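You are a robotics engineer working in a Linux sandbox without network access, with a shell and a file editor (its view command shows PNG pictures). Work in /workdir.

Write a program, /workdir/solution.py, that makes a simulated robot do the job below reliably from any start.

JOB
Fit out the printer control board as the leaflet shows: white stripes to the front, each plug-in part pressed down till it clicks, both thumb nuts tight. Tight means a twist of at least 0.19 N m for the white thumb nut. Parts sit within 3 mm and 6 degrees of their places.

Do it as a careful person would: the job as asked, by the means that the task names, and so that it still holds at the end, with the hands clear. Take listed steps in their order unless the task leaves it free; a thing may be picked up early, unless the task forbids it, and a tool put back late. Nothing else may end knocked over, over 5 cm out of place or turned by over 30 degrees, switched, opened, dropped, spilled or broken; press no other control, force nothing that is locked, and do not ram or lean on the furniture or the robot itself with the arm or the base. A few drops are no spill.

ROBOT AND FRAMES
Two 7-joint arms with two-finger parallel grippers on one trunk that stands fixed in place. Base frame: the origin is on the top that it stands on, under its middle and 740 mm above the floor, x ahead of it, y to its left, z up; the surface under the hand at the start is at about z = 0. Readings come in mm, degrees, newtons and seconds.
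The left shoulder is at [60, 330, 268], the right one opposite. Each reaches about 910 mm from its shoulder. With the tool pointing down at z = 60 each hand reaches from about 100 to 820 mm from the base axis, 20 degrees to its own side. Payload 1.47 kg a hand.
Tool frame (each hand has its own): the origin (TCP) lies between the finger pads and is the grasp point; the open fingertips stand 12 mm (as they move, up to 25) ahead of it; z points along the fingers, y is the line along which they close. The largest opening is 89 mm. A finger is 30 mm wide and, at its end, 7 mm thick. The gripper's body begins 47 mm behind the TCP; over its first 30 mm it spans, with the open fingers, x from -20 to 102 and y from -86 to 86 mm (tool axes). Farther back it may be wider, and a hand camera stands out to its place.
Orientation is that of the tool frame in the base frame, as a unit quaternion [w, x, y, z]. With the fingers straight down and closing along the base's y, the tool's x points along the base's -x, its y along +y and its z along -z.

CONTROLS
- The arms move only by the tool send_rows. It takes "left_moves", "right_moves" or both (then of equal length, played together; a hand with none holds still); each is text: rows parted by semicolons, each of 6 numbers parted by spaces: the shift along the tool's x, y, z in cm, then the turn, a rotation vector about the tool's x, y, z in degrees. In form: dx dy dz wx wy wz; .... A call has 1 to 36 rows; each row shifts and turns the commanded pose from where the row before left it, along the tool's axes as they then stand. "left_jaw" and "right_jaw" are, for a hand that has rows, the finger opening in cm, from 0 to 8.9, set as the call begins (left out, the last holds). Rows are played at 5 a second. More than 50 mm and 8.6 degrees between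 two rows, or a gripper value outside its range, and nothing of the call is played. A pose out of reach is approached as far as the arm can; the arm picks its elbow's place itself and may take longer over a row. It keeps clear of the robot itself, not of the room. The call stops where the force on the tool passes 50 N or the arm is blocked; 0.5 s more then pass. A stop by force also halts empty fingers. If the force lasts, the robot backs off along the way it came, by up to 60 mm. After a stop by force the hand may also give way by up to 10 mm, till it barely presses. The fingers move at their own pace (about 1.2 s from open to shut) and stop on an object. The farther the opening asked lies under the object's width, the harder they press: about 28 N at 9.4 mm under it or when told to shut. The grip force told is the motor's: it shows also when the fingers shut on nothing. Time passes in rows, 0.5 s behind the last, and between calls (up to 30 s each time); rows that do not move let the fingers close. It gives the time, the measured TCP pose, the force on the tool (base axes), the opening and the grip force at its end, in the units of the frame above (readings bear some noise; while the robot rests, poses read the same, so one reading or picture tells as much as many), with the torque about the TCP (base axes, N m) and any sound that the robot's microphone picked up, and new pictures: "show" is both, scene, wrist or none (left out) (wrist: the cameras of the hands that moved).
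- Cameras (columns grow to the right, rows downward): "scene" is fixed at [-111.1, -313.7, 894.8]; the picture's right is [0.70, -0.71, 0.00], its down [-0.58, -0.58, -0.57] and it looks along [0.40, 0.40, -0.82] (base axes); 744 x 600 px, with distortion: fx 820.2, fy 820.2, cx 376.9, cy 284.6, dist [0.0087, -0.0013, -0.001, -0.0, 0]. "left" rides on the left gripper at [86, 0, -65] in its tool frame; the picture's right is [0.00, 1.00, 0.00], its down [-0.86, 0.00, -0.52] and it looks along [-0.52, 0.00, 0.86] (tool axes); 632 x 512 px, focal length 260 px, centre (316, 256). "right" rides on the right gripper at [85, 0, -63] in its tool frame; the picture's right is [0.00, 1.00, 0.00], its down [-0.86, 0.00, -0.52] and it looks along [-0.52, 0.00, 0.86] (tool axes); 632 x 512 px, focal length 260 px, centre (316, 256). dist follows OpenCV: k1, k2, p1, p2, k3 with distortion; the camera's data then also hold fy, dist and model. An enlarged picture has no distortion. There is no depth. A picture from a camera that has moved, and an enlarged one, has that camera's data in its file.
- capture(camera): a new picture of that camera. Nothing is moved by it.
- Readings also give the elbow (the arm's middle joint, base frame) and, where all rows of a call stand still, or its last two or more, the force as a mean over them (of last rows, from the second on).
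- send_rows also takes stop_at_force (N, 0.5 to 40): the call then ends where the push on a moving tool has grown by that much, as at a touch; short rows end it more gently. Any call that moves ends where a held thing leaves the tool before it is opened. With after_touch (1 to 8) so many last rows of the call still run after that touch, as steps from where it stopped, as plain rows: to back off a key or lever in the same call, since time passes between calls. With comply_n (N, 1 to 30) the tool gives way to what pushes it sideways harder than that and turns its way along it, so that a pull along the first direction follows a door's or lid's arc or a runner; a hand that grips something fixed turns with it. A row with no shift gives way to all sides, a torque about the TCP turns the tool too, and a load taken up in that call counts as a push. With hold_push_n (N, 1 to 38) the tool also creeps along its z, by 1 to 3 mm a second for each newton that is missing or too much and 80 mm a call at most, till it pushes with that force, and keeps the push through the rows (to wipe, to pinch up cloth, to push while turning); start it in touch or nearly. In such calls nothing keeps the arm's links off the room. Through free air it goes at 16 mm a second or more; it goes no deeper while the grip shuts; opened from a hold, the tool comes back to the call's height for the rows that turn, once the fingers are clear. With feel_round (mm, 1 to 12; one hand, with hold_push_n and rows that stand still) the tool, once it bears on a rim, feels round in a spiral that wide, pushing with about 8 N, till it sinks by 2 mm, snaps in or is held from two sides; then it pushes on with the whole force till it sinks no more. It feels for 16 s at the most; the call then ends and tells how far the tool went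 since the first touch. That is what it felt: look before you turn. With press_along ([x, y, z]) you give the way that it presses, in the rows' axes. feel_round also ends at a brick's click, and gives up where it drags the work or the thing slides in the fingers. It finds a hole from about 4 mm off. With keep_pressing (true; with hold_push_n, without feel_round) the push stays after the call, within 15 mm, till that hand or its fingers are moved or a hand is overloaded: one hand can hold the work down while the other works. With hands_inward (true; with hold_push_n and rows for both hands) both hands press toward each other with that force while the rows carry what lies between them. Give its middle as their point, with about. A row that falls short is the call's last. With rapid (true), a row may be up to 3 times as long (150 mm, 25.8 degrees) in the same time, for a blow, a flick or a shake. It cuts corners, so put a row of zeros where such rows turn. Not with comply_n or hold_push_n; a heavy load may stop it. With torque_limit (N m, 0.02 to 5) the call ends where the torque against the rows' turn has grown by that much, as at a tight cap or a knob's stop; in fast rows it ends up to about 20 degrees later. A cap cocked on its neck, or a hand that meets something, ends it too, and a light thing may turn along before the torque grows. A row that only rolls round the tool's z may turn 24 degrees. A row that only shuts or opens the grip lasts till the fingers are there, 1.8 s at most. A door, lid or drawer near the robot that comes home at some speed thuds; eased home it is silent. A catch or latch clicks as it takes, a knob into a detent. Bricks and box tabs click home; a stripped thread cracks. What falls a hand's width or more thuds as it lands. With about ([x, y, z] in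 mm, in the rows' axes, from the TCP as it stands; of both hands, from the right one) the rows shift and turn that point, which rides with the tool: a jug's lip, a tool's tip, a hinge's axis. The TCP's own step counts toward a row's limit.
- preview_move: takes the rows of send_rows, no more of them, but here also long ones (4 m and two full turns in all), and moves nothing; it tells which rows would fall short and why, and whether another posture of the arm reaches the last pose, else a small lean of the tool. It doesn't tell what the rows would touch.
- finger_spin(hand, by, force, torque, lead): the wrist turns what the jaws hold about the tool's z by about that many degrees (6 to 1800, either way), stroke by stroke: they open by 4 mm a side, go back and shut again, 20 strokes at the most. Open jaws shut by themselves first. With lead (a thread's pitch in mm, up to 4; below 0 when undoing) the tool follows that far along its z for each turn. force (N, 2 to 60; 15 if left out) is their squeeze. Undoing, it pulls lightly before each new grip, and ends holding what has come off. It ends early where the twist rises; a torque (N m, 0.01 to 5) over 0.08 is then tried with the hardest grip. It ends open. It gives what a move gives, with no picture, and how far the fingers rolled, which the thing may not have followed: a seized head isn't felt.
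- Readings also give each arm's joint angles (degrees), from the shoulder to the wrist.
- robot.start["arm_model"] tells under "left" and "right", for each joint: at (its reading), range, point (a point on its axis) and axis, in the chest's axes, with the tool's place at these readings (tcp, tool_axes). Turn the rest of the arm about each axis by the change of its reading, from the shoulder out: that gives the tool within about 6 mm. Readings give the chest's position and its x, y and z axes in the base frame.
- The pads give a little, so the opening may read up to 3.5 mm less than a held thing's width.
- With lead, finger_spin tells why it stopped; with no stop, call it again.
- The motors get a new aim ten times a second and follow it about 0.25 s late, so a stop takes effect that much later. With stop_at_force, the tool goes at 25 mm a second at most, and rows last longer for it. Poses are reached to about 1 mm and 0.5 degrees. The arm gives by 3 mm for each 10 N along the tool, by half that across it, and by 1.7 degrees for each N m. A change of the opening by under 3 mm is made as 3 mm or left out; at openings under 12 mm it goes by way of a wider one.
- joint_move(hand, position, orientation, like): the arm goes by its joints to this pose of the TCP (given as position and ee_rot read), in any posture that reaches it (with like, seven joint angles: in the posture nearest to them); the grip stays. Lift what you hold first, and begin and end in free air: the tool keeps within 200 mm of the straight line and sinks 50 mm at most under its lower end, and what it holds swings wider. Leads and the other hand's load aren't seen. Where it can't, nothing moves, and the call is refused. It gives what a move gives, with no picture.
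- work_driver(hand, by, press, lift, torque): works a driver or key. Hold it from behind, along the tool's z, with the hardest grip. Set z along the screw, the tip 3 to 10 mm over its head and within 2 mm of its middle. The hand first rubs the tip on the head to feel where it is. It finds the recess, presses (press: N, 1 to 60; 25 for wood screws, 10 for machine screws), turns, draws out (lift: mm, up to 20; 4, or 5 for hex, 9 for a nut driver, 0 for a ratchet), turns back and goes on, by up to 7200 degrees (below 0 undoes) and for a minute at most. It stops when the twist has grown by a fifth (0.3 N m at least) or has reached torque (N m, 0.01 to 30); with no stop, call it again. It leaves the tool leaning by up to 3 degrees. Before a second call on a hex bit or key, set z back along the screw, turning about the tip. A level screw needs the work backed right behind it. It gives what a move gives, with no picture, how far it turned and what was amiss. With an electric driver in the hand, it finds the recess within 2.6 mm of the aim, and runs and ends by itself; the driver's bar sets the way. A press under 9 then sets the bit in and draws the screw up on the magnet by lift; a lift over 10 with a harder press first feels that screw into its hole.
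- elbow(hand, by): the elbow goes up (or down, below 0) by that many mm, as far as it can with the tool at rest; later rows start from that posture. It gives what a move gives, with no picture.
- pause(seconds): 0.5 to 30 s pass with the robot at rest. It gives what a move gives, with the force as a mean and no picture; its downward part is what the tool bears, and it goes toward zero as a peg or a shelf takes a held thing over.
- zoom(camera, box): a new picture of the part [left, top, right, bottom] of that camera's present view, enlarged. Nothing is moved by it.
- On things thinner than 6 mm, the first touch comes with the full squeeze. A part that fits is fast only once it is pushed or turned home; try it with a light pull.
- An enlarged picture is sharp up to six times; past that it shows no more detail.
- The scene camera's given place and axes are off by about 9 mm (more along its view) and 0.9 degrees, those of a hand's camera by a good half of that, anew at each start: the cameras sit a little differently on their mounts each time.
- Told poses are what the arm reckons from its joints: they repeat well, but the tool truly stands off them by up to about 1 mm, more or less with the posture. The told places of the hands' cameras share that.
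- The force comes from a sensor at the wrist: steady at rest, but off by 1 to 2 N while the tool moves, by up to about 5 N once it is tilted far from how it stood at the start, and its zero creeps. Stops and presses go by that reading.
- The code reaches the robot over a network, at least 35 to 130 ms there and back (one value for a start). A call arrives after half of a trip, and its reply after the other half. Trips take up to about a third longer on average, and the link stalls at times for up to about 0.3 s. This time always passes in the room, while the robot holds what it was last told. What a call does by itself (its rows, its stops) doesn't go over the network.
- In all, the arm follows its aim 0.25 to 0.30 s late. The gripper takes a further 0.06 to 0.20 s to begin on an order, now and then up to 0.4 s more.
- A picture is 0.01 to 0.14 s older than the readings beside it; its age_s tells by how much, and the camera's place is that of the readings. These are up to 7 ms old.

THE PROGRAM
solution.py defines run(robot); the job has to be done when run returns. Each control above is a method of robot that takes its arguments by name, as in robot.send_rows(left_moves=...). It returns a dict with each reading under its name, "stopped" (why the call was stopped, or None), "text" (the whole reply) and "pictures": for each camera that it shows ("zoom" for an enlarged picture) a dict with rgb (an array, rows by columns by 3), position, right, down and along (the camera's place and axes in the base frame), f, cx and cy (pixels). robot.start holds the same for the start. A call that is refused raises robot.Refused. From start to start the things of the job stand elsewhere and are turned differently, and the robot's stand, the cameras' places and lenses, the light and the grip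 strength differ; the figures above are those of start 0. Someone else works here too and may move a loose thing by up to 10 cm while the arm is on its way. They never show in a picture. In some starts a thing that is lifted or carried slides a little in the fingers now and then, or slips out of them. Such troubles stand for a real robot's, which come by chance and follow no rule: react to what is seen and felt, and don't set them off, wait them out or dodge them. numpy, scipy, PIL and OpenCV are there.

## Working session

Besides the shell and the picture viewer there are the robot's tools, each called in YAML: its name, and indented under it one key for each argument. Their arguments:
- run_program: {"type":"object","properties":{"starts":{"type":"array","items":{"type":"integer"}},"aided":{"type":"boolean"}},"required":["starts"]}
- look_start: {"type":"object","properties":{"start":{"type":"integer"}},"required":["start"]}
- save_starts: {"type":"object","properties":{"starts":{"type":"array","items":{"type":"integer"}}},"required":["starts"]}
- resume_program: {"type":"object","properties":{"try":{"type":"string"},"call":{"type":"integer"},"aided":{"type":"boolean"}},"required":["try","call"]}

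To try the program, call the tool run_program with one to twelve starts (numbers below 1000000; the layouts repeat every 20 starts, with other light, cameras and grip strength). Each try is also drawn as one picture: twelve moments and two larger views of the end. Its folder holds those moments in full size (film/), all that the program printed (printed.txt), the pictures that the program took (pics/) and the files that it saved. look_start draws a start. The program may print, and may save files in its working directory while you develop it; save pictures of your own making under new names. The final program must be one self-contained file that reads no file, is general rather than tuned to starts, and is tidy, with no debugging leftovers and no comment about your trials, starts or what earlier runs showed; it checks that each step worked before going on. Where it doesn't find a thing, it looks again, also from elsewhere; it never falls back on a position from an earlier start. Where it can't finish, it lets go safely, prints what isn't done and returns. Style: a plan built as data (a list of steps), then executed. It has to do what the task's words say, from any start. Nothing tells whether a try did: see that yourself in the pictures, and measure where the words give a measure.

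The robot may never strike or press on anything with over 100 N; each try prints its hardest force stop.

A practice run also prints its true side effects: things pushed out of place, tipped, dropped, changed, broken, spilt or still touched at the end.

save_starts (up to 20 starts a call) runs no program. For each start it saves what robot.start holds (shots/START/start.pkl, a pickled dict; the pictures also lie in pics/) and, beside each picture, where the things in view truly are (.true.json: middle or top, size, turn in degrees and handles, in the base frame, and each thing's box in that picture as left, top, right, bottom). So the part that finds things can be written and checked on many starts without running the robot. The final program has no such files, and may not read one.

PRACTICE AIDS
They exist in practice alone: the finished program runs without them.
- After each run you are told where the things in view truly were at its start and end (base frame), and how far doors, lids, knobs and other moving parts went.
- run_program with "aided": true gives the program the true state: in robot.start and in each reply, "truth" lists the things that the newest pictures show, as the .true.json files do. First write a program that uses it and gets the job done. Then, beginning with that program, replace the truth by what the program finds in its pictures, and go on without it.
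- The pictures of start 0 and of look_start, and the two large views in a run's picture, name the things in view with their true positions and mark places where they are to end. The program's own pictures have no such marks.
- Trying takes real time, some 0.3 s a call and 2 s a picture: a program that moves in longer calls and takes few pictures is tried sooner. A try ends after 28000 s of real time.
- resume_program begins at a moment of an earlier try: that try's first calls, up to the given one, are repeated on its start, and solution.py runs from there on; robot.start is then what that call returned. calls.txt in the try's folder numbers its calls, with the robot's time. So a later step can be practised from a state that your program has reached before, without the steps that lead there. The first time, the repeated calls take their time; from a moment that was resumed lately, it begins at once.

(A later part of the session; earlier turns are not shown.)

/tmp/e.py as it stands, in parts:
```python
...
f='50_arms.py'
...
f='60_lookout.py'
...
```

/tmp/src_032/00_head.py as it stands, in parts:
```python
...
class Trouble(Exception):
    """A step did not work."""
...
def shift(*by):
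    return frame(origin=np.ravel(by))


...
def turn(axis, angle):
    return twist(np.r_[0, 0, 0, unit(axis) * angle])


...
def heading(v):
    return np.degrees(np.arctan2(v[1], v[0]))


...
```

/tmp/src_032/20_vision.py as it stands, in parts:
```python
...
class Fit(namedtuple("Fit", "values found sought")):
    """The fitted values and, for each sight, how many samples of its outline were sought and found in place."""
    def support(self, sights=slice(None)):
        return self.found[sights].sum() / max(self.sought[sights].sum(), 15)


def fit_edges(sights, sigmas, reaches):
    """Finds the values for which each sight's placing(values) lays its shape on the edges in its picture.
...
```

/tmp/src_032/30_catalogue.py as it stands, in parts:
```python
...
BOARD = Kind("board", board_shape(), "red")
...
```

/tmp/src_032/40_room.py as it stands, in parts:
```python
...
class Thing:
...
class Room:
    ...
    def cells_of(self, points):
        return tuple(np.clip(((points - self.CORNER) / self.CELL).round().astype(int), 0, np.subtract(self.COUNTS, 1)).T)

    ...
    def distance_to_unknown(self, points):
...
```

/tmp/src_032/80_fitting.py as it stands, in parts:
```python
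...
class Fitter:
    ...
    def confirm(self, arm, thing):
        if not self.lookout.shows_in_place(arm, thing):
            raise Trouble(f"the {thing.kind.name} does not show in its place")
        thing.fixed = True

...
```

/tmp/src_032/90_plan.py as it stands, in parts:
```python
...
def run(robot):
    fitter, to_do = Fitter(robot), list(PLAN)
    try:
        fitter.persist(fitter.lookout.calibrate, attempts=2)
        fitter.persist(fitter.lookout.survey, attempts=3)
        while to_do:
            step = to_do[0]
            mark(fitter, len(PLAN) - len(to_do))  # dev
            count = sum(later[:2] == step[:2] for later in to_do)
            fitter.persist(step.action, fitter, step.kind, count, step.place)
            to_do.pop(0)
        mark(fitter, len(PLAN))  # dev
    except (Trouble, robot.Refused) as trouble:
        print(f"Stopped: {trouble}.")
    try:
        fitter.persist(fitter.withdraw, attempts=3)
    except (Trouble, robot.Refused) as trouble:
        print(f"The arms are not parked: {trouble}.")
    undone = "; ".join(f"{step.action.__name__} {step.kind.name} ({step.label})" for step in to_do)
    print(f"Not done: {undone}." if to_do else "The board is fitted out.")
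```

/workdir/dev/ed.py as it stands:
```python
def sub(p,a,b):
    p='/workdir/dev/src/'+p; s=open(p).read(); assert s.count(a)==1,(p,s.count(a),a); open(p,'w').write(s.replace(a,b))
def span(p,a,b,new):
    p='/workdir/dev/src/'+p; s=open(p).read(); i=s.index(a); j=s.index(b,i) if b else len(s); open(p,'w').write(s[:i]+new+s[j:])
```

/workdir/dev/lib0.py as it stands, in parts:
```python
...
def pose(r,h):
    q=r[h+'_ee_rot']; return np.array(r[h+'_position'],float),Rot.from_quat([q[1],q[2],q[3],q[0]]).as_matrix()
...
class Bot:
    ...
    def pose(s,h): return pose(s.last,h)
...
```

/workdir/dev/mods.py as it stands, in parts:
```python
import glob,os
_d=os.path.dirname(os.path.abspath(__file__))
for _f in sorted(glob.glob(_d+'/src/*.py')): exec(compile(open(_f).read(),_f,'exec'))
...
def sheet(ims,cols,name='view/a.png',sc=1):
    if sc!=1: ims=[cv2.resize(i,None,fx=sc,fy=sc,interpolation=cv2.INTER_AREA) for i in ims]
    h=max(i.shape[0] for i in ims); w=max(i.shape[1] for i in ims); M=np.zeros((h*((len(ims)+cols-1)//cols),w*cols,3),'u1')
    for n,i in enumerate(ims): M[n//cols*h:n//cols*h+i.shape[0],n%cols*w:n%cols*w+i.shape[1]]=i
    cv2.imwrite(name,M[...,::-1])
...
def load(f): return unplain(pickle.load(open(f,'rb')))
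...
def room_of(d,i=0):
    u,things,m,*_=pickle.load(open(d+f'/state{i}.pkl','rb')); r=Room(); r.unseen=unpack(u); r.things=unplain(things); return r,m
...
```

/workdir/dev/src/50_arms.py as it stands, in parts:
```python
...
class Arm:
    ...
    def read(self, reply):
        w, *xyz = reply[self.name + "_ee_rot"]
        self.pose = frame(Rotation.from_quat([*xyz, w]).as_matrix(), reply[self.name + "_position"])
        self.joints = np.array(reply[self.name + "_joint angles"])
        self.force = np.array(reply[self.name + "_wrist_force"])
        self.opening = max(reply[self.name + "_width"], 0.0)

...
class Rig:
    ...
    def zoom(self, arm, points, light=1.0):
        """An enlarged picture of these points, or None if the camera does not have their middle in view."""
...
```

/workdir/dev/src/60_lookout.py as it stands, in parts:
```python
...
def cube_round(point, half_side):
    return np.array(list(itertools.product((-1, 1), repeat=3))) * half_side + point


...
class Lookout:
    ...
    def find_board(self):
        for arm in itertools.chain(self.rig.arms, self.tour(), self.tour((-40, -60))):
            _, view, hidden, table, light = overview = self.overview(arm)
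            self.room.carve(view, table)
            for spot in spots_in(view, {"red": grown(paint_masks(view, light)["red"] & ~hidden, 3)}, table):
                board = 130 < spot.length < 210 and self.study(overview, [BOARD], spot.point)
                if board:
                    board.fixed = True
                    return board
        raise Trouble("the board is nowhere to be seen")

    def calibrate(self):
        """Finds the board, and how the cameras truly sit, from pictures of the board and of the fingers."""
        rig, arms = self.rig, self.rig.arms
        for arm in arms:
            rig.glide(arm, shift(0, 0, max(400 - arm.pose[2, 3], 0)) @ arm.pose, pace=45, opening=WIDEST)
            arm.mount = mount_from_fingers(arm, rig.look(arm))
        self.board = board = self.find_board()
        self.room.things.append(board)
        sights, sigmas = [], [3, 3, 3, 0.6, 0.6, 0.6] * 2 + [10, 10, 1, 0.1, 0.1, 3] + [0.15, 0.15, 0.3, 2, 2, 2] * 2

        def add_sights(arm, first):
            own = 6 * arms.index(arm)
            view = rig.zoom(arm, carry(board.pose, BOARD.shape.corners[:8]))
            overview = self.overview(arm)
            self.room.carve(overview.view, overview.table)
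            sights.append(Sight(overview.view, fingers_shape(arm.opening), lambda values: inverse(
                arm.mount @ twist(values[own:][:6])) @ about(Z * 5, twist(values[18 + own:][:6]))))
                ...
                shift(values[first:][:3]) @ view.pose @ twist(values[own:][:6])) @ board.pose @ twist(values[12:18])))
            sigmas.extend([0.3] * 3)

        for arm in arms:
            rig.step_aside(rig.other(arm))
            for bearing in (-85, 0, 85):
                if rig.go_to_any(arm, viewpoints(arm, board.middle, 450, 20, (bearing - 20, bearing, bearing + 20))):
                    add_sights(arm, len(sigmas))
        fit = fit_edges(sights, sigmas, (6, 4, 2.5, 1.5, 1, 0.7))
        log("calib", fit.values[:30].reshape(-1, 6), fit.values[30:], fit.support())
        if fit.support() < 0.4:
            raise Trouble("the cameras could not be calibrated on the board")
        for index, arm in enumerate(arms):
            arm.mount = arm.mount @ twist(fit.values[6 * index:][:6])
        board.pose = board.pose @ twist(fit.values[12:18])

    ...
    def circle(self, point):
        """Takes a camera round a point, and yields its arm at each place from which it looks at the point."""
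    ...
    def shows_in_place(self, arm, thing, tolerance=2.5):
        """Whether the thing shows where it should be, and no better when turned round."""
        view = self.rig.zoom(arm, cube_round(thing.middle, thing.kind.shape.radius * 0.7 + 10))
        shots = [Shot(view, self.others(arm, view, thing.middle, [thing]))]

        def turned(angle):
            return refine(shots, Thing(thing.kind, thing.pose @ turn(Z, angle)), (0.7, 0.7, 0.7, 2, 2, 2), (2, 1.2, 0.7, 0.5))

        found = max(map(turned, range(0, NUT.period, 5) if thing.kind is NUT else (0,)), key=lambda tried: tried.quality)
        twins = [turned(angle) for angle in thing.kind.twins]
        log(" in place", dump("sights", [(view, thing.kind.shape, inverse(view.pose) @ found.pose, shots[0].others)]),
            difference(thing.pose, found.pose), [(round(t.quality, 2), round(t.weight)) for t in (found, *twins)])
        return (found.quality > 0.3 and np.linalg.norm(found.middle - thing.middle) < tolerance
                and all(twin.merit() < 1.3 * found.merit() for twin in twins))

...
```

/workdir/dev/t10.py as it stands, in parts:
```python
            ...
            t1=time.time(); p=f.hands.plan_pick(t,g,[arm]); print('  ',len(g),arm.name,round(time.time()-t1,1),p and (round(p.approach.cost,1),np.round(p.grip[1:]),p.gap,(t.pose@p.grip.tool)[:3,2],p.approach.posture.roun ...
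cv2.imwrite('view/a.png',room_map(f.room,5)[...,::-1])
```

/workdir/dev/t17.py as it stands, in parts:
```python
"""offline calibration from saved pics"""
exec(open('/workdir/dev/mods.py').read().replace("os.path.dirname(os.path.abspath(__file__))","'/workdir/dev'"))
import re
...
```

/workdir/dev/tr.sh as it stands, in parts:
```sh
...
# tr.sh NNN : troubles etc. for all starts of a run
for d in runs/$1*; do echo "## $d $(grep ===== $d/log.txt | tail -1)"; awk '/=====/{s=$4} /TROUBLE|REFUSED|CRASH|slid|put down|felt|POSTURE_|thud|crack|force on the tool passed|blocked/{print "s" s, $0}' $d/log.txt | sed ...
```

```bash
cd /workdir && python3 - <<'E'
exec(open('dev/ed.py').read())
sub('60_lookout.py','''                if board:
                    board.fixed = True
                    return board
''','''                if board:
                    return Thing(BOARD, shift(*board.pose[:2, 3], 0) @ turn(Z, heading(board.pose[:3, 0])), fixed=True)
''')
sub('60_lookout.py','''        self.room.things.append(board)
''','''        self.room.things = [board]
''')
sub('60_lookout.py','''        fit = fit_edges(sights, sigmas, (6, 4, 2.5, 1.5, 1, 0.7))
''','''        fit = max((fit_edges(sights, sigmas, np.geomspace(reach, 0.7, 22)) for reach in (18, 11)), key=Fit.support)
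''')
sub('60_lookout.py','''fit.support() < 0.4:
            raise Trouble("the cameras''','''fit.support() < 0.65:
            raise Trouble("the cameras''')
sub('90_plan.py','calibrate, attempts=2','calibrate, attempts=4')
sub('80_fitting.py','''        if not self.lookout.shows_in_place(arm, thing):
            raise Trouble(f"the {thing.kind.name} does not show in its place")
''','''        looks = itertools.chain([arm], itertools.islice(self.lookout.circle(thing.middle), 3))
        if not any(self.lookout.shows_in_place(arm, thing) for arm in looks):
            raise Trouble(f"the {thing.kind.name} does not show in its place")
''')
sub('60_lookout.py','''        view = self.rig.zoom(arm, cube_round(thing.middle, thing.kind.shape.radius * 0.7 + 10))
''','''        view = self.rig.zoom(arm, cube_round(thing.middle, thing.kind.shape.radius * 0.7 + 10))
        if view is None:
            return False
''')
E
ls runs/040_start15 runs/040_start15/film; cat runs/040_start15/printed.txt | tail -5; bash dev/tr.sh 040_start15 200; grep -E "POSTURE|=====|pick|meet|drag" runs/040_start15/log.txt | sed 's/np.float64//g; s/  */ /g' | cut -c1-130
```

```text
runs/040_start15:
calls.txt
dump
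film
film.png
log.txt
pics
printed.txt
solution.py
start.pkl
state0.pkl
state1.pkl
state10.pkl
state11.pkl
state12.pkl
state13.pkl
state14.pkl
state15.pkl
state2.pkl
state3.pkl
state4.pkl
state5.pkl
state6.pkl
state7.pkl
state8.pkl
state9.pkl

runs/040_start15/film:
00_0s.png
01_47s.png
02_95s.png
03_198s.png
04_320s.png
05_492s.png
06_678s.png
07_836s.png
08_1033s.png
09_1420s.png
10_1765s.png
11_2089s.png
The board is fitted out.
## runs/040_start15 [1201 2084s] ===== 15 END cpu 383 real 1633
s0 [141 154s] slid? 059 [0.46 5.14 1.62] 0.59 True
s0 [146 164s] slid? 061 [2.51 0.01 -2.48] 0.86 False
s0 [150 167s] slid? 062 [2.48 1.56 -0.68] 0.52 True
s0 [150 167s] TROUBLE the green driver has slid in the fingers
s1 [189 241s] put down left [220. 164.02 9.81]
s1 [215 291s] put down right [280.98 200. 9.81]
s1 [258 352s] slid? 078 [2.86 -0.06 0.] 0.67 False
s1 [263 356s] slid? 079 [3.01 0.39 2.75] 0.66 True
s1 [263 356s] TROUBLE the green driver has slid in the fingers
s2 [318 442s] slid? 087 [-0.06 -0.02 0.23] 0.58 False
s2 [323 447s] slid? 088 [-0.8 0.3 0.38] 0.24 True
s2 [323 447s] TROUBLE the green driver has slid in the fingers
s3 [373 534s] put down right [212.24 167.24 9.81]
s3 [399 573s] slid? 102 [1.47 0.48 2.21] 0.86 True
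s3 [413 593s] slid? 105 [-0.06 -0. -1.75] 0.45 False
s3 [418 598s] slid? 106 [0.08 0.53 0.79] 0.6 True
s4 [457 661s] slid? 112 [0.3 -2.35 -9.77] 0.63 True
s4 [471 681s] TROUBLE the purple driver slipped out of the fingers
s4 [497 720s] TROUBLE the purple driver slipped out of the fingers
s4 [545 781s] TROUBLE the fingers did not get a proper hold of the purple driver
s4 [559 810s] TROUBLE the fingers did not get a proper hold of the purple driver
s4 [603 867s] put down right [283.85 175. 11.35]
s4 [616 888s] TROUBLE the purple driver slipped out of the fingers
s4 [648 927s] slid? 164 [-0.01 -0.01 -0.35] 0.62 False
s4 [655 937s] slid? 165 [0.22 0.3 3.85] 0.55 True
s5 [679 978s] slid? 169 [-0.07 -0.01 3.39] 0.79 False
s5 [686 990s] slid? 171 [0.16 1.41 -3.35] 0.96 True
s5 [707 1033s] felt [-0.74 -0.88 2.81 -0.14 -0.89 0.05] [-3.3 -2.8 9.4]
s6 [731 1069s] TROUBLE the blue fuse does not lie where and as it did
s6 [736 1081s] REFUSED joint_move it found no way there; nothing moved right [21 -51 17 144 20 84 -90] [19 -65 62 171 58 70 -59] [221 -126 300] [137 -120 87] other [0 -34 -15 118 -9 96 107]
s6 [739 1084s] REFUSED joint_move it found no way there; nothing moved right [20 -61 50 164 48 73 -67] [19 -65 62 171 58 70 -59] [133 -94 137] [137 -120 87] other [0 -34 -15 118 -9 96 107]
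s6 [740 1085s] REFUSED joint_move it found no way there; nothing moved right [18 -71 49 166 46 81 -58] [19 -65 62 171 58 70 -59] [137 -120 147] [137 -120 87] other [0 -34 -15 118 -9 96 107]
s6 [740 1085s] TROUBLE the right arm's moves were refused
s6 [752 1103s] slid? 180 [-0.2 0.03 3.3] 0.8 False
s6 [753 1107s] TROUBLE the blue fuse slipped out of the fingers
s6 [780 1159s] put down left [370. 159.47 2.9]
s6 [820 1221s] slid? 194 [0.27 0.02 3.05] 0.75 False
s6 [834 1254s] felt [-0.36 -0.26 2.54 0.73 -0.65 -0.04] [-1. -10.8 12.9]
s7 [872 1316s] put down right [286.76 183.24 6.54]
s7 [889 1342s] reply joint_move stopped (right hand): the held thing left the tool; the commanded pose is now the measured one | heard: thud / stopped (right hand): the held thing left the tool; the c
s7 [889 1342s] TROUBLE the wide terminal block slipped out of the fingers
s7 [936 1418s] put down right [286.76 166.76 6.52]
s7 [954 1445s] reply joint_move stopped (right hand): the held thing left the tool; the commanded pose is now the measured one | heard: thud / stopped (right hand): the held thing left the tool; the c
s7 [954 1445s] TROUBLE the wide terminal block slipped out of the fingers
s7 [980 1476s] slid? 238 [0.39 0.11 -4.13] 0.9 False
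s8 [1048 1569s] slid? 248 [1.25 0.06 -2.99] 0.87 False
s8 [1054 1577s] slid? 249 [1.4 0.4 -0.89] 0.63 True
s9 [1090 1641s] felt [-0.26 0.04 3.51 1.84 -1.9 -0.06] [0.3 -0.8 -0.2]
s11 [1131 1690s] slid? 263 [-0.66 0.04 -0.02] 0.64 False
[115 116s] ===== 0 green driver cpu 47 real 171
[117 122s] POSTURE [ 40.6 0.8 17.2 119.2 6.4 50.3 -31.4] [ 50.81 0.65 6.9 119.39 6.9 49.99 -31.91]
[120 123s] pick right [ 18.14 0. -5. 127.28 0. -127.28] [20.3 29.4] 6
[125 133s] meet 0.7 [ 377.91 -114.59 128.23] [ 0.12 0.38 -0.92] 2.6 1
[167 195s] ===== 1 green driver cpu 63 real 243
[184 230s] pick left [ 26.3 0. -1.04 90.08 -0. -155.84] [20.3 11.7] 3
[210 281s] pick right [ 22.92 -0. 2.4 -0. -99.58 -0. ] [20.3 23.1] 6
[229 312s] pick right [ 18.14 0. -5. 127.28 0. -127.28] [20.3 29.4] 6
[234 320s] meet 2.3 [357.2 -96.65 130.92] [-0.28 0.52 -0.8 ] 4.1 1
[283 390s] ===== 2 green driver cpu 111 real 413
[290 402s] pick right [ 18.14 0. -5. 127.28 0. -127.28] [20.3 29.4] 6
[295 410s] meet 1.9 [369.28 -54.25 94.36] [ 0.01 0.68 -0.73] 3.5 1
[328 465s] POSTURE [ 33.9 -2.1 24. 139.9 2.2 41. 146.1] [ 50.46 -1.81 7.47 139.75 1.23 41.21 146.87]
[343 481s] ===== 3 purple driver cpu 127 real 484
[368 524s] pick right [ 18.78 0. -2.65 108.82 -0. -143.38] [20.3 23.4] 6
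[386 554s] pick right [ 18.14 0. -5. 127.28 0. -127.28] [20.3 29.4] 6
[391 561s] meet 2.5 [355.98 -66.72 104.12] [-0.04 0.76 -0.65] 3.7 1
[409 589s] POSTURE [ 33.6 1.5 17.5 138.8 40.4 37.2 106.8] [ 43.99 1.4 7.16 138.84 40.78 37.32 106.45]
[434 626s] ===== 4 purple driver cpu 162 real 600
[443 639s] pick right [ 18.14 0. -5. 127.28 0. -127.28] [20.3 29.4] 6
[448 647s] meet 2.3 [378.41 -26.65 92.9 ] [ 0.13 0.75 -0.65] 3.6 1
[489 706s] pick left [ 24.74 0. -5. 127.28 0. -127.28] [20.3 17.1] 6
[494 714s] meet 1.3 [365.02 -3.52 109.12] [-0. -0.52 -0.85] 2.8 1
[541 773s] pick left [ 2.49 -25.07 2.17 -19.08 -56.39 -95.55] [20.7 2.3] 6
[555 801s] pick left [ 4.26 -22.49 5.63 -80.06 29.69 44.17] [23.9 2. ] 6
[598 857s] pick right [ 0. -26.78 2.76 -45.2 45.2 81.53] [15.3 35.1] 6
[612 880s] pick right [ 0. -17.35 -11.04 -58.11 58.11 75.73] [15.3 27.2] 6
[638 914s] pick right [ 0. 2.23 38.35 180. 0. 0. ] [13.3 84.5] 6
[667 961s] ===== 5 red fuse cpu 239 real 861
[674 970s] pick left [ 0. 23.2 -5. 69.28 69.28 -69.28] [19. 13.] 6
[679 978s] meet 0.3 [382.93 84.48 119.83] [ 0.05 -0.4 -0.91] 2.2 1
[697 1007s] POSTURE [ 44.7 -3.2 20.9 141.5 2.9 39.5 153.4] [ 58.76 -3.07 6.62 141.44 2.01 39.66 153.98]
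[713 1039s] ===== 6 blue fuse cpu 246 real 914
[727 1065s] POSTURE [ 58.1 2.2 19. 120.5 10. 55.4 42.5] [ 71.26 2.09 5.81 120.48 10.33 55.47 42.49]
[747 1095s] pick left [ 0. 23.2 -5. 69.28 69.28 -69.28] [19. 13.] 6
[752 1103s] meet 0.9 [380.02 55.59 137.89] [-0.01 -0.56 -0.83] 2.6 1
[775 1146s] pick left [ -0. 24.53 6.43 69.44 -69.44 69.18] [19. 28.8] 6
[793 1179s] pick left [ 0. 23.2 -5. 69.28 69.28 -69.28] [19. 13.] 6
[798 1187s] meet 0.9 [367.04 57.31 105.54] [ 0.12 -0.52 -0.85] 2.7 1
[841 1261s] ===== 7 wide terminal block cpu 280 real 1066
[867 1305s] pick right [ -6.13 21.54 11.65 -1.39 126.65 -126.65] [ 23.3 100. ] 6
[882 1330s] pick right [ 0. 19.52 -2.5 69.28 69.28 -69.28] [22. 46.7] 6
[887 1337s] meet 1.4 [367.3 -99.68 105.96] [-0.02 0.39 -0.92] 3.4 0
[931 1407s] pick right [ 0. -21.32 23.06 -69.22 -69.22 -69.32] [ 22. 100.] 6
[948 1435s] pick right [ 0. -19.54 -2.5 -69.28 69.28 69.28] [22. 46.7] 6
[953 1442s] meet 1.9 [381.16 -10.28 112.7 ] [-0.13 0.66 -0.74] 3.7 1
[975 1467s] pick right [ 0. 14.72 -12.36 -0. 0. 90. ] [22. 23.4] 6
[980 1476s] meet 8.8 [ 252.59 -111.17 140.22] [-0.03 0.99 0.12] 13.7 1
[1016 1524s] ===== 8 narrow terminal block cpu 353 real 1272
[1022 1532s] pick left [ 19.78 -0.01 -2.5 127.28 0. -127.28] [12.5 44.3] 6
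[1027 1541s] meet 1.1 [383.61 40.19 129.34] [-0.22 -0.38 -0.9 ] 2.6 1
[1065 1597s] ===== 9 radio module cpu 368 real 1329
[1071 1606s] pick left [ 0. 0. 32.48 0. 180. 0. ] [25.4 37. ] 6
[1079 1621s] POSTURE [ 40.4 -0.8 9.7 139.8 -0.6 41.5 106.6] [ 51.95 -0.72 -1.73 139.77 -1.08 41.45 106.94]
[1098 1648s] ===== 10 fan bridge cpu 371 real 1362
[1103 1653s] pick left [ 0. 0. 30.81 180. 0. 0. ] [ 39.8 154.8] 6
[1122 1677s] ===== 11 thumb nut cpu 372 real 1381
[1126 1680s] pick left [ -0. 0. 31.72 155.88 90. 0. ] [27. 84.7] 6
[1144 1706s] ===== 12 thumb nut cpu 377 real 1402
[1160 1877s] ===== 13 thumb nut cpu 378 real 1508
[1166 1884s] pick left [ -0. -0. 31.72 0. 180. 0. ] [27. 84.7] 6
[1184 1907s] ===== 14 thumb nut cpu 382 real 1530
[1201 2084s] ===== 15 END cpu 383 real 1633
```

```bash
cd /workdir && python3 - <<'E'
import cv2,glob,numpy as np
fs=sorted(glob.glob('runs/040_start15/film/*.png')); ims=[cv2.imread(f) for f in fs]; print(ims[0].shape)
ims=[cv2.putText(cv2.resize(i,None,fx=.55,fy=.55,interpolation=cv2.INTER_AREA),f.split('/')[-1],(5,15),0,.5,(0,0,255),1) for i,f in zip(ims,fs)]
cv2.imwrite('view/a.png',np.vstack([np.hstack(ims[i:i+4]) for i in (0,4,8)]))
E
```

```text
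(400, 640, 3)
```

View /workdir/view/a.png

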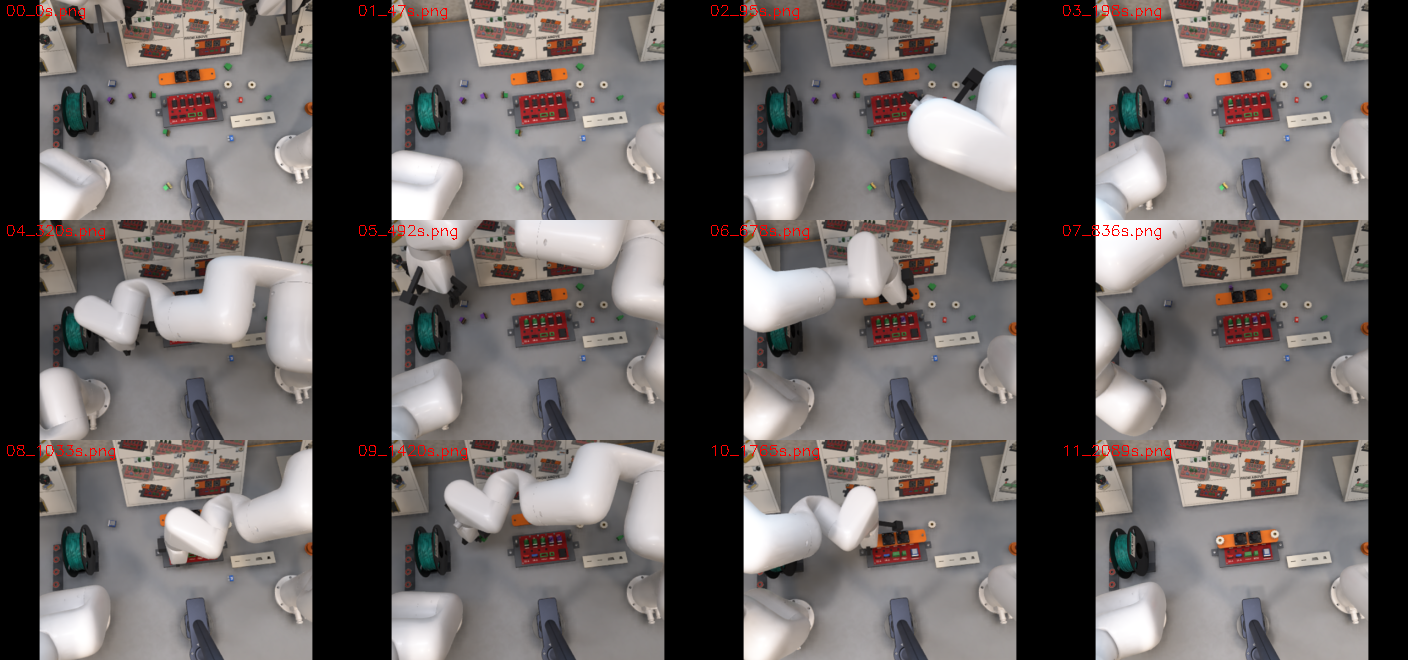

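```bash
cd /workdir && cat > /tmp/sp.py <<'E'
import json,glob,cv2,numpy as np,os
d='runs/040_start15'
ims=[]
for f in sorted(glob.glob(d+'/pics/*_left.png')+glob.glob(d+'/pics/*_right.png'),key=lambda f:int(os.path.basename(f).split('_')[0])):
    n=int(os.path.basename(f).split('_')[0])
    if n<860: continue
    j=json.load(open(f[:-4]+'.json')); R=np.array([j['right'],j['down'],j['along']]); P=lambda p:(lambda c:(c[:2]/c[2]*j['f']+(j['cx'],j['cy']),c[2]))(R@(np.array(p)-j['position']))
    (u,v),z=P((265,335,84))
    if z>100 and 0<u<632 and 0<v<450:
        im=cv2.imread(f)
        for dy in (-33,33):
            pts=np.array([P((265+75*np.cos(a),335+dy,84+75*np.sin(a)))[0] for a in np.linspace(0,6.3,40)]).astype('i4'); cv2.polylines(im,[pts],True,(0,255,255),1)
        r=int(j['f']*130/z); im=cv2.warpAffine(im,np.float32([[110/r,0,110-u*110/r],[0,110/r,110-v*110/r]]),(220,220)); cv2.putText(im,os.path.basename(f),(3,14),0,.5,(0,0,255),1); ims.append(im)
print(len(ims)); ims=ims[:18]; ims+=[ims[0]*0]*(-len(ims)%6)
cv2.imwrite('view/a.png',np.vstack([np.hstack(ims[i:i+6]) for i in range(0,len(ims),6)]))
E
python3 /tmp/sp.py; ls runs/040_start15/pics | sed 's/_.*//' | sort -n | tail -1
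```

```text
8
1275
```

View /workdir/view/a.png

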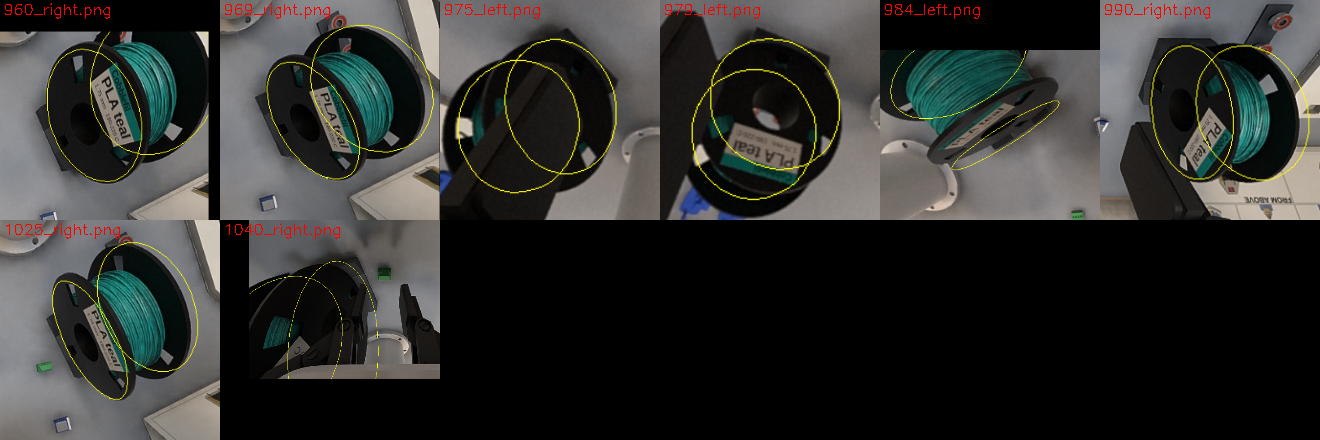

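```bash
cd /workdir && cat > /tmp/sp2.py <<'E'
exec(open('/workdir/dev/mods.py').read().replace("os.path.dirname(os.path.abspath(__file__))","'/workdir/dev'"))
d='runs/040_start15'; ims=[]
for i in (0,4,7,8):
    r,_=room_of(d,i); r.distance_to_unknown(np.zeros((1,3)))
    a=r.cells_of(np.array([[150,230,0.]])); b=r.cells_of(np.array([[380,420,220.]])); sl=tuple(slice(int(p[0]),int(q[0])) for p,q in zip(a,b))
    B=r.blocked[sl]; U=r.unseen[sl]
    ys=np.arange(B.shape[1])*6+r.CORNER[1]+sl[1].start*6
    row=[]
    for y in (294,300,306,312,336,366):
        k=np.abs(ys-y).argmin(); im=np.dstack([U[:,k]*120+B[:,k]*135]*3).astype('u1').transpose(1,0,2)[::-1]; im=cv2.resize(im,None,fx=5,fy=5,interpolation=0)
        cv2.circle(im,(int((265-150)/6*5+2),int(im.shape[0]-84/6*5)),int(75/6*5),(255,0,0),1); cv2.putText(im,f'{i} y{y}',(2,12),0,.45,(255,255,0),1); row.append(im)
    ims+=row
sheet(ims,6)
E
python3 /tmp/sp2.py; sed -n '/^\[954 /,/^\[981 /p' runs/040_start15/log.txt | sed 's/  */ /g' | cut -c1-140; sed -n 962,980p runs/040_start15/calls.txt
```

```text
[954 1445s] reply joint_move stopped (right hand): the held thing left the tool; the commanded pose is now the measured one | heard: thud / 
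[954 1445s] TROUBLE the wide terminal block slipped out of the fingers
[959 1450s] rec 226 1 [501. 109.] -> plug holder [453.4 75.8 6.3] up[ 0.01 -0.02 1. ] q0.28
[960 1450s] rec 227 1 [287. 364.] -> plug holder [283.5 414.7 6.1] up[0. 0.03 1. ] q0.22
[961 1450s] rec 228 1 [442. -43.] -> plug holder [464.2 6.5 5.3] up[-0. 0. 1.] q0.14
[962 1450s] rec 229 1 [354. 320.] -> plug holder [332.4 392.5 5.3] up[0. 0. 1.] q0.15
[963 1450s] rec 230 1 [200. 349.] -> radio module [202.4 343.1 13. ] up[-0.96 -0.07 0.28] q0.34
[964 1450s] rec 231 1 [276. 263.] -> wide terminal block [276.7 262.7 11.7] up[ 0. 0.05 -1. ] q0.90
[965 1450s] rec 232 1 [184. 370.] -> radio module [199.3 375.8 11.7] up[-0.87 -0.03 -0.5 ] q0.06
[966 1450s] rec 233 1 [359. 359.] -> thumb nut [344.3 355.3 13.5] up[ 0.5 0.87 -0. ] q0.15
[967 1450s] rec 234 1 [340. 350.] -> wide terminal block [333.6 365.8 6.2] up[-0. -1. -0.] q0.12
[968 1450s] rec 235 1 [234. 374.] -> radio module [243.7 364.9 9.4] up[-0.19 0.03 0.98] q0.18
[974 1467s] rec 236 2 [277. 263.] -> wide terminal block [276.5 262. 11.7] up[-0. 0.05 -1. ] q0.94
[975 1467s] rec 237 1 [299. 315.] -> plug holder [326.3 267.1 5.3] up[-0. -0. 1.] q0.06
[975 1467s] pick right [ 0. 14.72 -12.36 -0. 0. 90. ] [22. 23.4] 6
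[978 1474s] closed 22.0 [0. 0.1 0.6] [ 0.32 -0.02 0.49 -0.16 -0.01 -0.19]
[980 1476s] twins [(0.9, 1384), (0.41, 1308)]
[980 1476s] slid? 238 [ 0.39 0.11 -4.13] 0.9 False
[980 1476s] load 239 [ 0. 1.01 0.4 4.13 -0. 0. ] [0.27 0.14 0.02] 0.9
[980 1476s] meet 8.8 [ 252.59 -111.17 140.22] [-0.03 0.99 0.12] 13.7 1
[987 1487s] twins [(0.84, 2418), (0.57, 2340)]
[987 1487s] load 240 [ 0. -0.3 0.04 -0.57 -0. 0. ] [-0.1 0.09 -0.03] [-0.12 -0.82 0.55] 0.84
[990 1492s] closed 12.4 12.5 [-0.2 -0.8 0.4] [0.4 0.3 0.1] [ 0.02 0.07 -0.14 -0.08 0.25 -0.09]
[994 1494s] twins [(0.87, 1947), (0.51, 1858)]
[994 1494s] load 241 [ 0.7 0. -0.73 -0. -0.49 -0. ] [ 0.59 -0.4 -0.07] [ 0.65 1.13 -0.57] 0.87
[1004 1511s] load 242 [ 0.09 -0. 0.06 -0. -0.01 0. ] [-0. -0.01 -0.27] [ 0.39 -0.38 -0.09] 0.77
[1005 1512s] above [-0.42 0.75 10.93 0.28 0.12 -0.1 ]
[1006 1514s] in? [ 0.51 0.16 5.24 0.28 -0.04 -0.1 ] [ 0.3 -1.1 -0.8]
[1012 1520s] reply send_rows None | heard: snap
[1012 1520s] pressed [-2.3 4.8 18.9]
[1013 1521s] left at [ 0.39 -0.2 0.44 0.19 -0.28 -0.1 ] [ 0.7 -3.7 2.3]
[1016 1524s] in place 243 [ 0.31 -0.47 -0.41 0.04 0.37 -0.06] [(0.91, 108), (0.91, 107)]
[1016 1524s] ===== 8 narrow terminal block cpu 353 real 1272
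[1022 1532s] rec 244 3 [ 261. -288.] -> narrow terminal block [ 261. -289.4 6. ] up[ 1. 0. -0.] q0.90
[1022 1532s] pick left [ 19.78 -0.01 -2.5 127.28 0. -127.28] [12.5 44.3] 6
[1025 1539s] closed 12.4 [ 0.1 -0.8 -0.4] [-0.29 -0.52 0.03 -0.06 -0.1 0.11]
[1027 1541s] twins [(0.96, 616), (0.35, 566), (0.71, 609), (0.53, 587)]
[1027 1541s] load 245 [ 0.02 -0. -0.08 0. -1.37 -0. ] [ 0.21 0.17 -0.16] 0.96
[1027 1541s] meet 1.1 [383.61 40.19 129.34] [-0.22 -0.38 -0.9 ] 2.6 1
[1035 1553s] twins [(0.93, 1272), (0.52, 1179), (0.77, 1260), (0.51, 1183)]
[1035 1553s] load 246 [-0.88 0. -0.14 0. -0.04 -0. ] [-0.2 0.13 -0.23] [ 1.03 0.36 -0.16] 0.93
[1038 1557s] closed 12.4 12.5 [0.2 0. 0.5] [-0.5 -0.5 -0.5] [ 0.15 0.22 0.17 0.08 -0.16 0.07]
[1042 1560s] twins [(0.82, 1338), (0.46, 1217), (0.63, 1317), (0.38, 1222)]
[1042 1560s] load 247 [ 0.2 0. -0.38 0. -0.07 0. ] [-0.6 -0.45 0.14] [-0.86 -0.95 0.66] 0.82
[1048 1569s] slid? 248 [ 1.25 0.06 -2.99] 0.87 False
[1054 1577s] slid? 249 [ 1.4 0.4 -0.89] 0.63 True
[1054 1577s] load 250 [-0.61 0. -1.22 -0. -0.89 0. ] [ 0. -0. 0.06] [-0.89 0.44 1.05] [ 0.81 -0.62 0.2 ] 0.63
[1055 1587s] above [ 0.41 0.54 10.84 -0.14 0.05 -0.16]
[1056 1589s] in? [ 0.21 0.24 5.24 -0.14 0.05 -0.16] [0. 0.4 0.5]
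[1061 1593s] reply send_rows None | heard: snap
[1061 1593s] pressed [-1.7 -3.2 13.2]
[1062 1594s] left at [-0. 0.06 0.45 0.02 0.21 -0.33] [1. 2.2 3.7]
[1065 1597s] in place 251 [ 0.22 -0.13 -0.31 -0.34 0.05 -0.11] [(0.96, 251), (0.74, 219), (0.96, 252), (0.44, 199)]
[1065 1597s] ===== 9 radio module cpu 368 real 1329
[1071 1606s] rec 252 3 [377. 245.] -> radio module [377.2 244.7 7.2] up[0. 0. 1.] q0.79
[1071 1606s] pick left [ 0. 0. 32.48 0. 180. 0. ] [25.4 37. ] 6
[1074 1612s] closed 25.6 [ 0.4 -0.7 -0.5] [-0.1 0.77 -0.12 -0.23 0.02 -0.09]
[1076 1614s] twins [(0.87, 476), (0.48, 323)]
[1076 1614s] load 253 [-0.03 0. -0.38 0. -0.8 0. ] [-0.39 -0.14 -0.05] 0.87
[1079 1621s] POSTURE [ 40.4 -0.8 9.7 139.8 -0.6 41.5 106.6] [ 51.95 -0.72 -1.73 139.77 -1.08 41.45 106.94]
[1083 1626s] load 254 [ 0. -0. 0.11 -0. -0.17 0. ] [ 0. -0.01 -0.06] [ 0.2 -0.63 0.14] 0.75
[1084 1627s] above [-0.98 0.17 8.63 0.13 0.02 -0.21]
[1085 1629s] in? [-0.28 0.47 5.53 0.13 0.02 -0.21] [-0.3 0.8 4.8]
[1087 1630s] load 255 [-0.05 -0. 0.07 -0. -0.06 -0. ] [ 0. -0.01 -0.05] [ 0.34 -0.48 0.08] 0.71
[1088 1631s] above [-0.57 0.12 8.8 0.05 0.04 -0.29]
[1089 1632s] in? [-0.43 0.57 6. 0.13 -0.04 -0.21] [-0.6 1.7 5.6]
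[1090 1641s] reply send_rows stopped in row 2 (left hand): it sank and bears again, or is held from two sides; the commanded pose is now the
[1090 1641s] felt [-0.26 0.04 3.51 1.84 -1.9 -0.06] [ 0.3 -0.8 -0.2]
[1094 1644s] reply send_rows None | heard: snap
[1094 1644s] pressed [-0.2 0.2 10.1]
[1095 1645s] left at [-0.32 0.38 0.91 1.92 -2.14 -0.06] [ 1.2 -3.9 1.9]
[1098 1648s] in place 256 [-0.32 -0.2 0.8 1.24 -1.32 -0.14] [(0.72, 1291), (0.29, 1109)]
[1098 1648s] ===== 10 fan bridge cpu 371 real 1362
[1102 1653s] rec 257 3 [374. -23.] -> fan bridge [373.5 -23.3 7.4] up[-0. -0. 1.] q0.67
[1103 1653s] rec 258 1 [350. 13.] -> red fuse [349.4 21.9 9.8] up[ 0.01 -0.17 -0.99] q0.02
[1103 1653s] pick left [ 0. 0. 30.81 180. 0. 0. ] [ 39.8 154.8] 6
[1106 1660s] closed 40.0 [ 0.5 -0.3 -0.6] [-0.02 -0.33 0.01 0.08 0.08 -0.03]
[1108 1661s] load 259 [-0.66 0. 0.47 0. -0.15 -0. ] [-0.22 -0.22 -0.11] 0.83
[1113 1666s] load 260 [-0. -0. -0.01 -0. 0.01 -0. ] [-0.07 -0.06 0.02] [ 0.04 0.01 -0.04] 0.65
[1114 1668s] above [-0.48 -0.02 19.23 0.11 0.22 -0.21]
[1115 1669s] in? [-0.78 -0.13 14.03 0.11 0.22 -0.21] [ 0. -0.5 -1.3]
[1118 1673s] pressed [-0.7 0.5 4.4]
[1119 1674s] left at [-0.58 -0.08 0.62 0.03 -0.18 -0.05] [-0.1 -0.4 2.2]
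[1122 1677s] in place 261 [-0.72 0.08 -0.27 0.07 -0.21 0.22] [(0.6, 10253)]
[1122 1677s] ===== 11 thumb nut cpu 372 real 1381
[1126 1680s] rec 262 3 [ 313. -239.] -> thumb nut [ 311.4 -239.4 7.4] up[-0. -0. 1.] q0.89
[1126 1680s] pick left [ -0. 0. 31.72 155.88 90. 0. ] [27. 84.7] 6
[1129 1688s] closed 26.0 [ 0.6 -0.5 -0.6] [-0.2 0.14 0.04 -0.21 0.14 0.13]
[1131 1690s] slid? 263 [-0.66 0.04 -0.02] 0.64 False
[1131 1690s] load 264 [-0.25 -0.44 0.43 -0.01 0.01 -0. ] [-0.25 -0.14 -0.09] 0.64
[1135 1696s] load 265 [ 0.08 0.14 -0.1 0.76 -0.44 -0. ] [ 0. -0.01 -0.1 ] [-0.17 -0.72 -0.25] 0.82
[1136 1698s] above [-0.27 -0.07 7.68 0.12 -0.02 -0.07]
[1137 1699s] in? [ 0.29 0. 2.57 0.15 -0.13 -0.16] [ 0.4 0.1 -0.7]
[1140 1702s] pressed [-1. 2.3 3.8]
[1141 1703s] left at [ 0.47 0.41 0.07 0.26 -0.1 -0.16] [-0.1 1.4 1.4]
[1144 1706s] in place 266 [ 0.17 0.26 -0.2 0.21 -0.6 0.12] [(0.81, 216)]
[1144 1706s] ===== 12 thumb nut cpu 377 real 1402
[1148 1765s] reply finger_spin None | fingers rolled: 900.0 / strokes: 6
[1148 1765s] spin [ 0.45 1. -1.85] [ 38.7 -9.8 12. 154.9 4.2 34.8 -43.3]
[1150 1830s] reply finger_spin None | fingers rolled: 900.0 / strokes: 7
[1150 1830s] spin [ 0.15 0.4 -2.75] [ 35. -9.9 16.1 155.1 4.9 34.5 -43.4]
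[1152 1869s] reply finger_spin the twist at the wrist rose to the torque asked for | fingers rolled: 378.0 / strokes: 5 / stopped: the twist
[1152 1869s] spin [ 0.15 0.3 -0.45] [ 29.9 -10.3 21.8 154.6 5.3 35.5 -5.7]
[1156 1874s] twist 0.19 26.4 [ 1. -0.3 -0.6]
[1157 1875s] twist 0.24 26.4 [0.1 0.1 0.2]
[1160 1877s] in place 267 [ 0.46 0.56 0.41 -0.45 0.11 36.07] [(0.67, 188)]
[1160 1877s] ===== 13 thumb nut cpu 378 real 1508
[1166 1884s] rec 268 3 [ 324. -156.] -> thumb nut [ 323.4 -157.5 7.4] up[0. 0. 1.] q0.86
[1166 1884s] pick left [ -0. -0. 31.72 0. 180. 0. ] [27. 84.7] 6
[1169 1892s] closed 26.0 [ 0.7 -0.4 -0.4] [ 0.09 -0.56 0.24 -0.11 0.12 -0.06]
[1171 1894s] load 269 [ 0.06 0. -0.05 0. 0.41 -0. ] [ 0.05 -0.01 -0.09] 0.87
[1175 1898s] load 270 [ 0.15 -0. -0.12 -0. -0.61 -0. ] [ 0. -0.01 -0.08] [0.48 0.05 0.19] 0.76
[1176 1899s] above [-0.47 -0.41 7.34 0.1 -0.08 0.01]
[1177 1901s] in? [-0.27 -0.71 1.94 0.1 -0.08 0.01] [ 0.7 -0.4 -0.5]
[1180 1904s] pressed [-0.3 2.3 4.1]
[1181 1904s] left at [-0.27 -0.21 -0.16 0.1 -0.08 0.01] [ 1. -2.9 -1.1]
[1184 1907s] in place 271 [-0.28 0.05 -0.76 -0.04 0.33 29.7 ] [(0.69, 190)]
[1184 1907s] ===== 14 thumb nut cpu 382 real 1530
[1188 1974s] reply finger_spin None | fingers rolled: 900.0 / strokes: 6
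[1188 1974s] spin [-0.06 -0.47 -2.24] [ 22.6 22.2 43.1 121.6 -21.4 44.7 -100.8]
[1190 2037s] reply finger_spin None | fingers rolled: 900.0 / strokes: 6
[1190 2037s] spin [-0.66 0.13 -2.04] [ 19.4 22.2 46.1 123. -23.4 43.2 -99.4]
[1192 2075s] reply finger_spin the twist at the wrist rose to the torque asked for | fingers rolled: 363.0 / strokes: 4 / stopped: the twist
[1192 2075s] spin [ 0.04 -0.07 -1.24] [ 25.2 20.4 39.9 122.7 -18.9 42.9 -64. ]
[1196 2079s] twist 0.13 26.4 [-0.1 -0.3 0.7]
[1197 2080s] twist 0.21 26.4 [ 0.3 -0.4 0.5]
[1198 2081s] twist 0.25 26.4 [ 0.3 -1.3 -0.6]
[1201 2084s] in place 272 [ 0.09 0.01 0.44 -0.03 0.2 37.52] [(0.58, 120)]
[1201 2084s] ===== 15 END cpu 383 real 1633
962 1452.0 s zoom
963 1452.7 s zoom
964 1453.7 s zoom
965 1454.7 s zoom
966 1455.7 s zoom
967 1456.6 s zoom
968 1457.6 s zoom
969 1460.6 s send_rows
970 1462.6 s joint_move
971 1464.7 s joint_move
972 1466.9 s joint_move
973 1467.0 s capture
974 1467.1 s zoom
975 1468.5 s zoom
976 1470.7 s send_rows
977 1472.5 s send_rows
978 1473.9 s send_rows
979 1475.8 s send_rows
980 1475.8 s zoom
```

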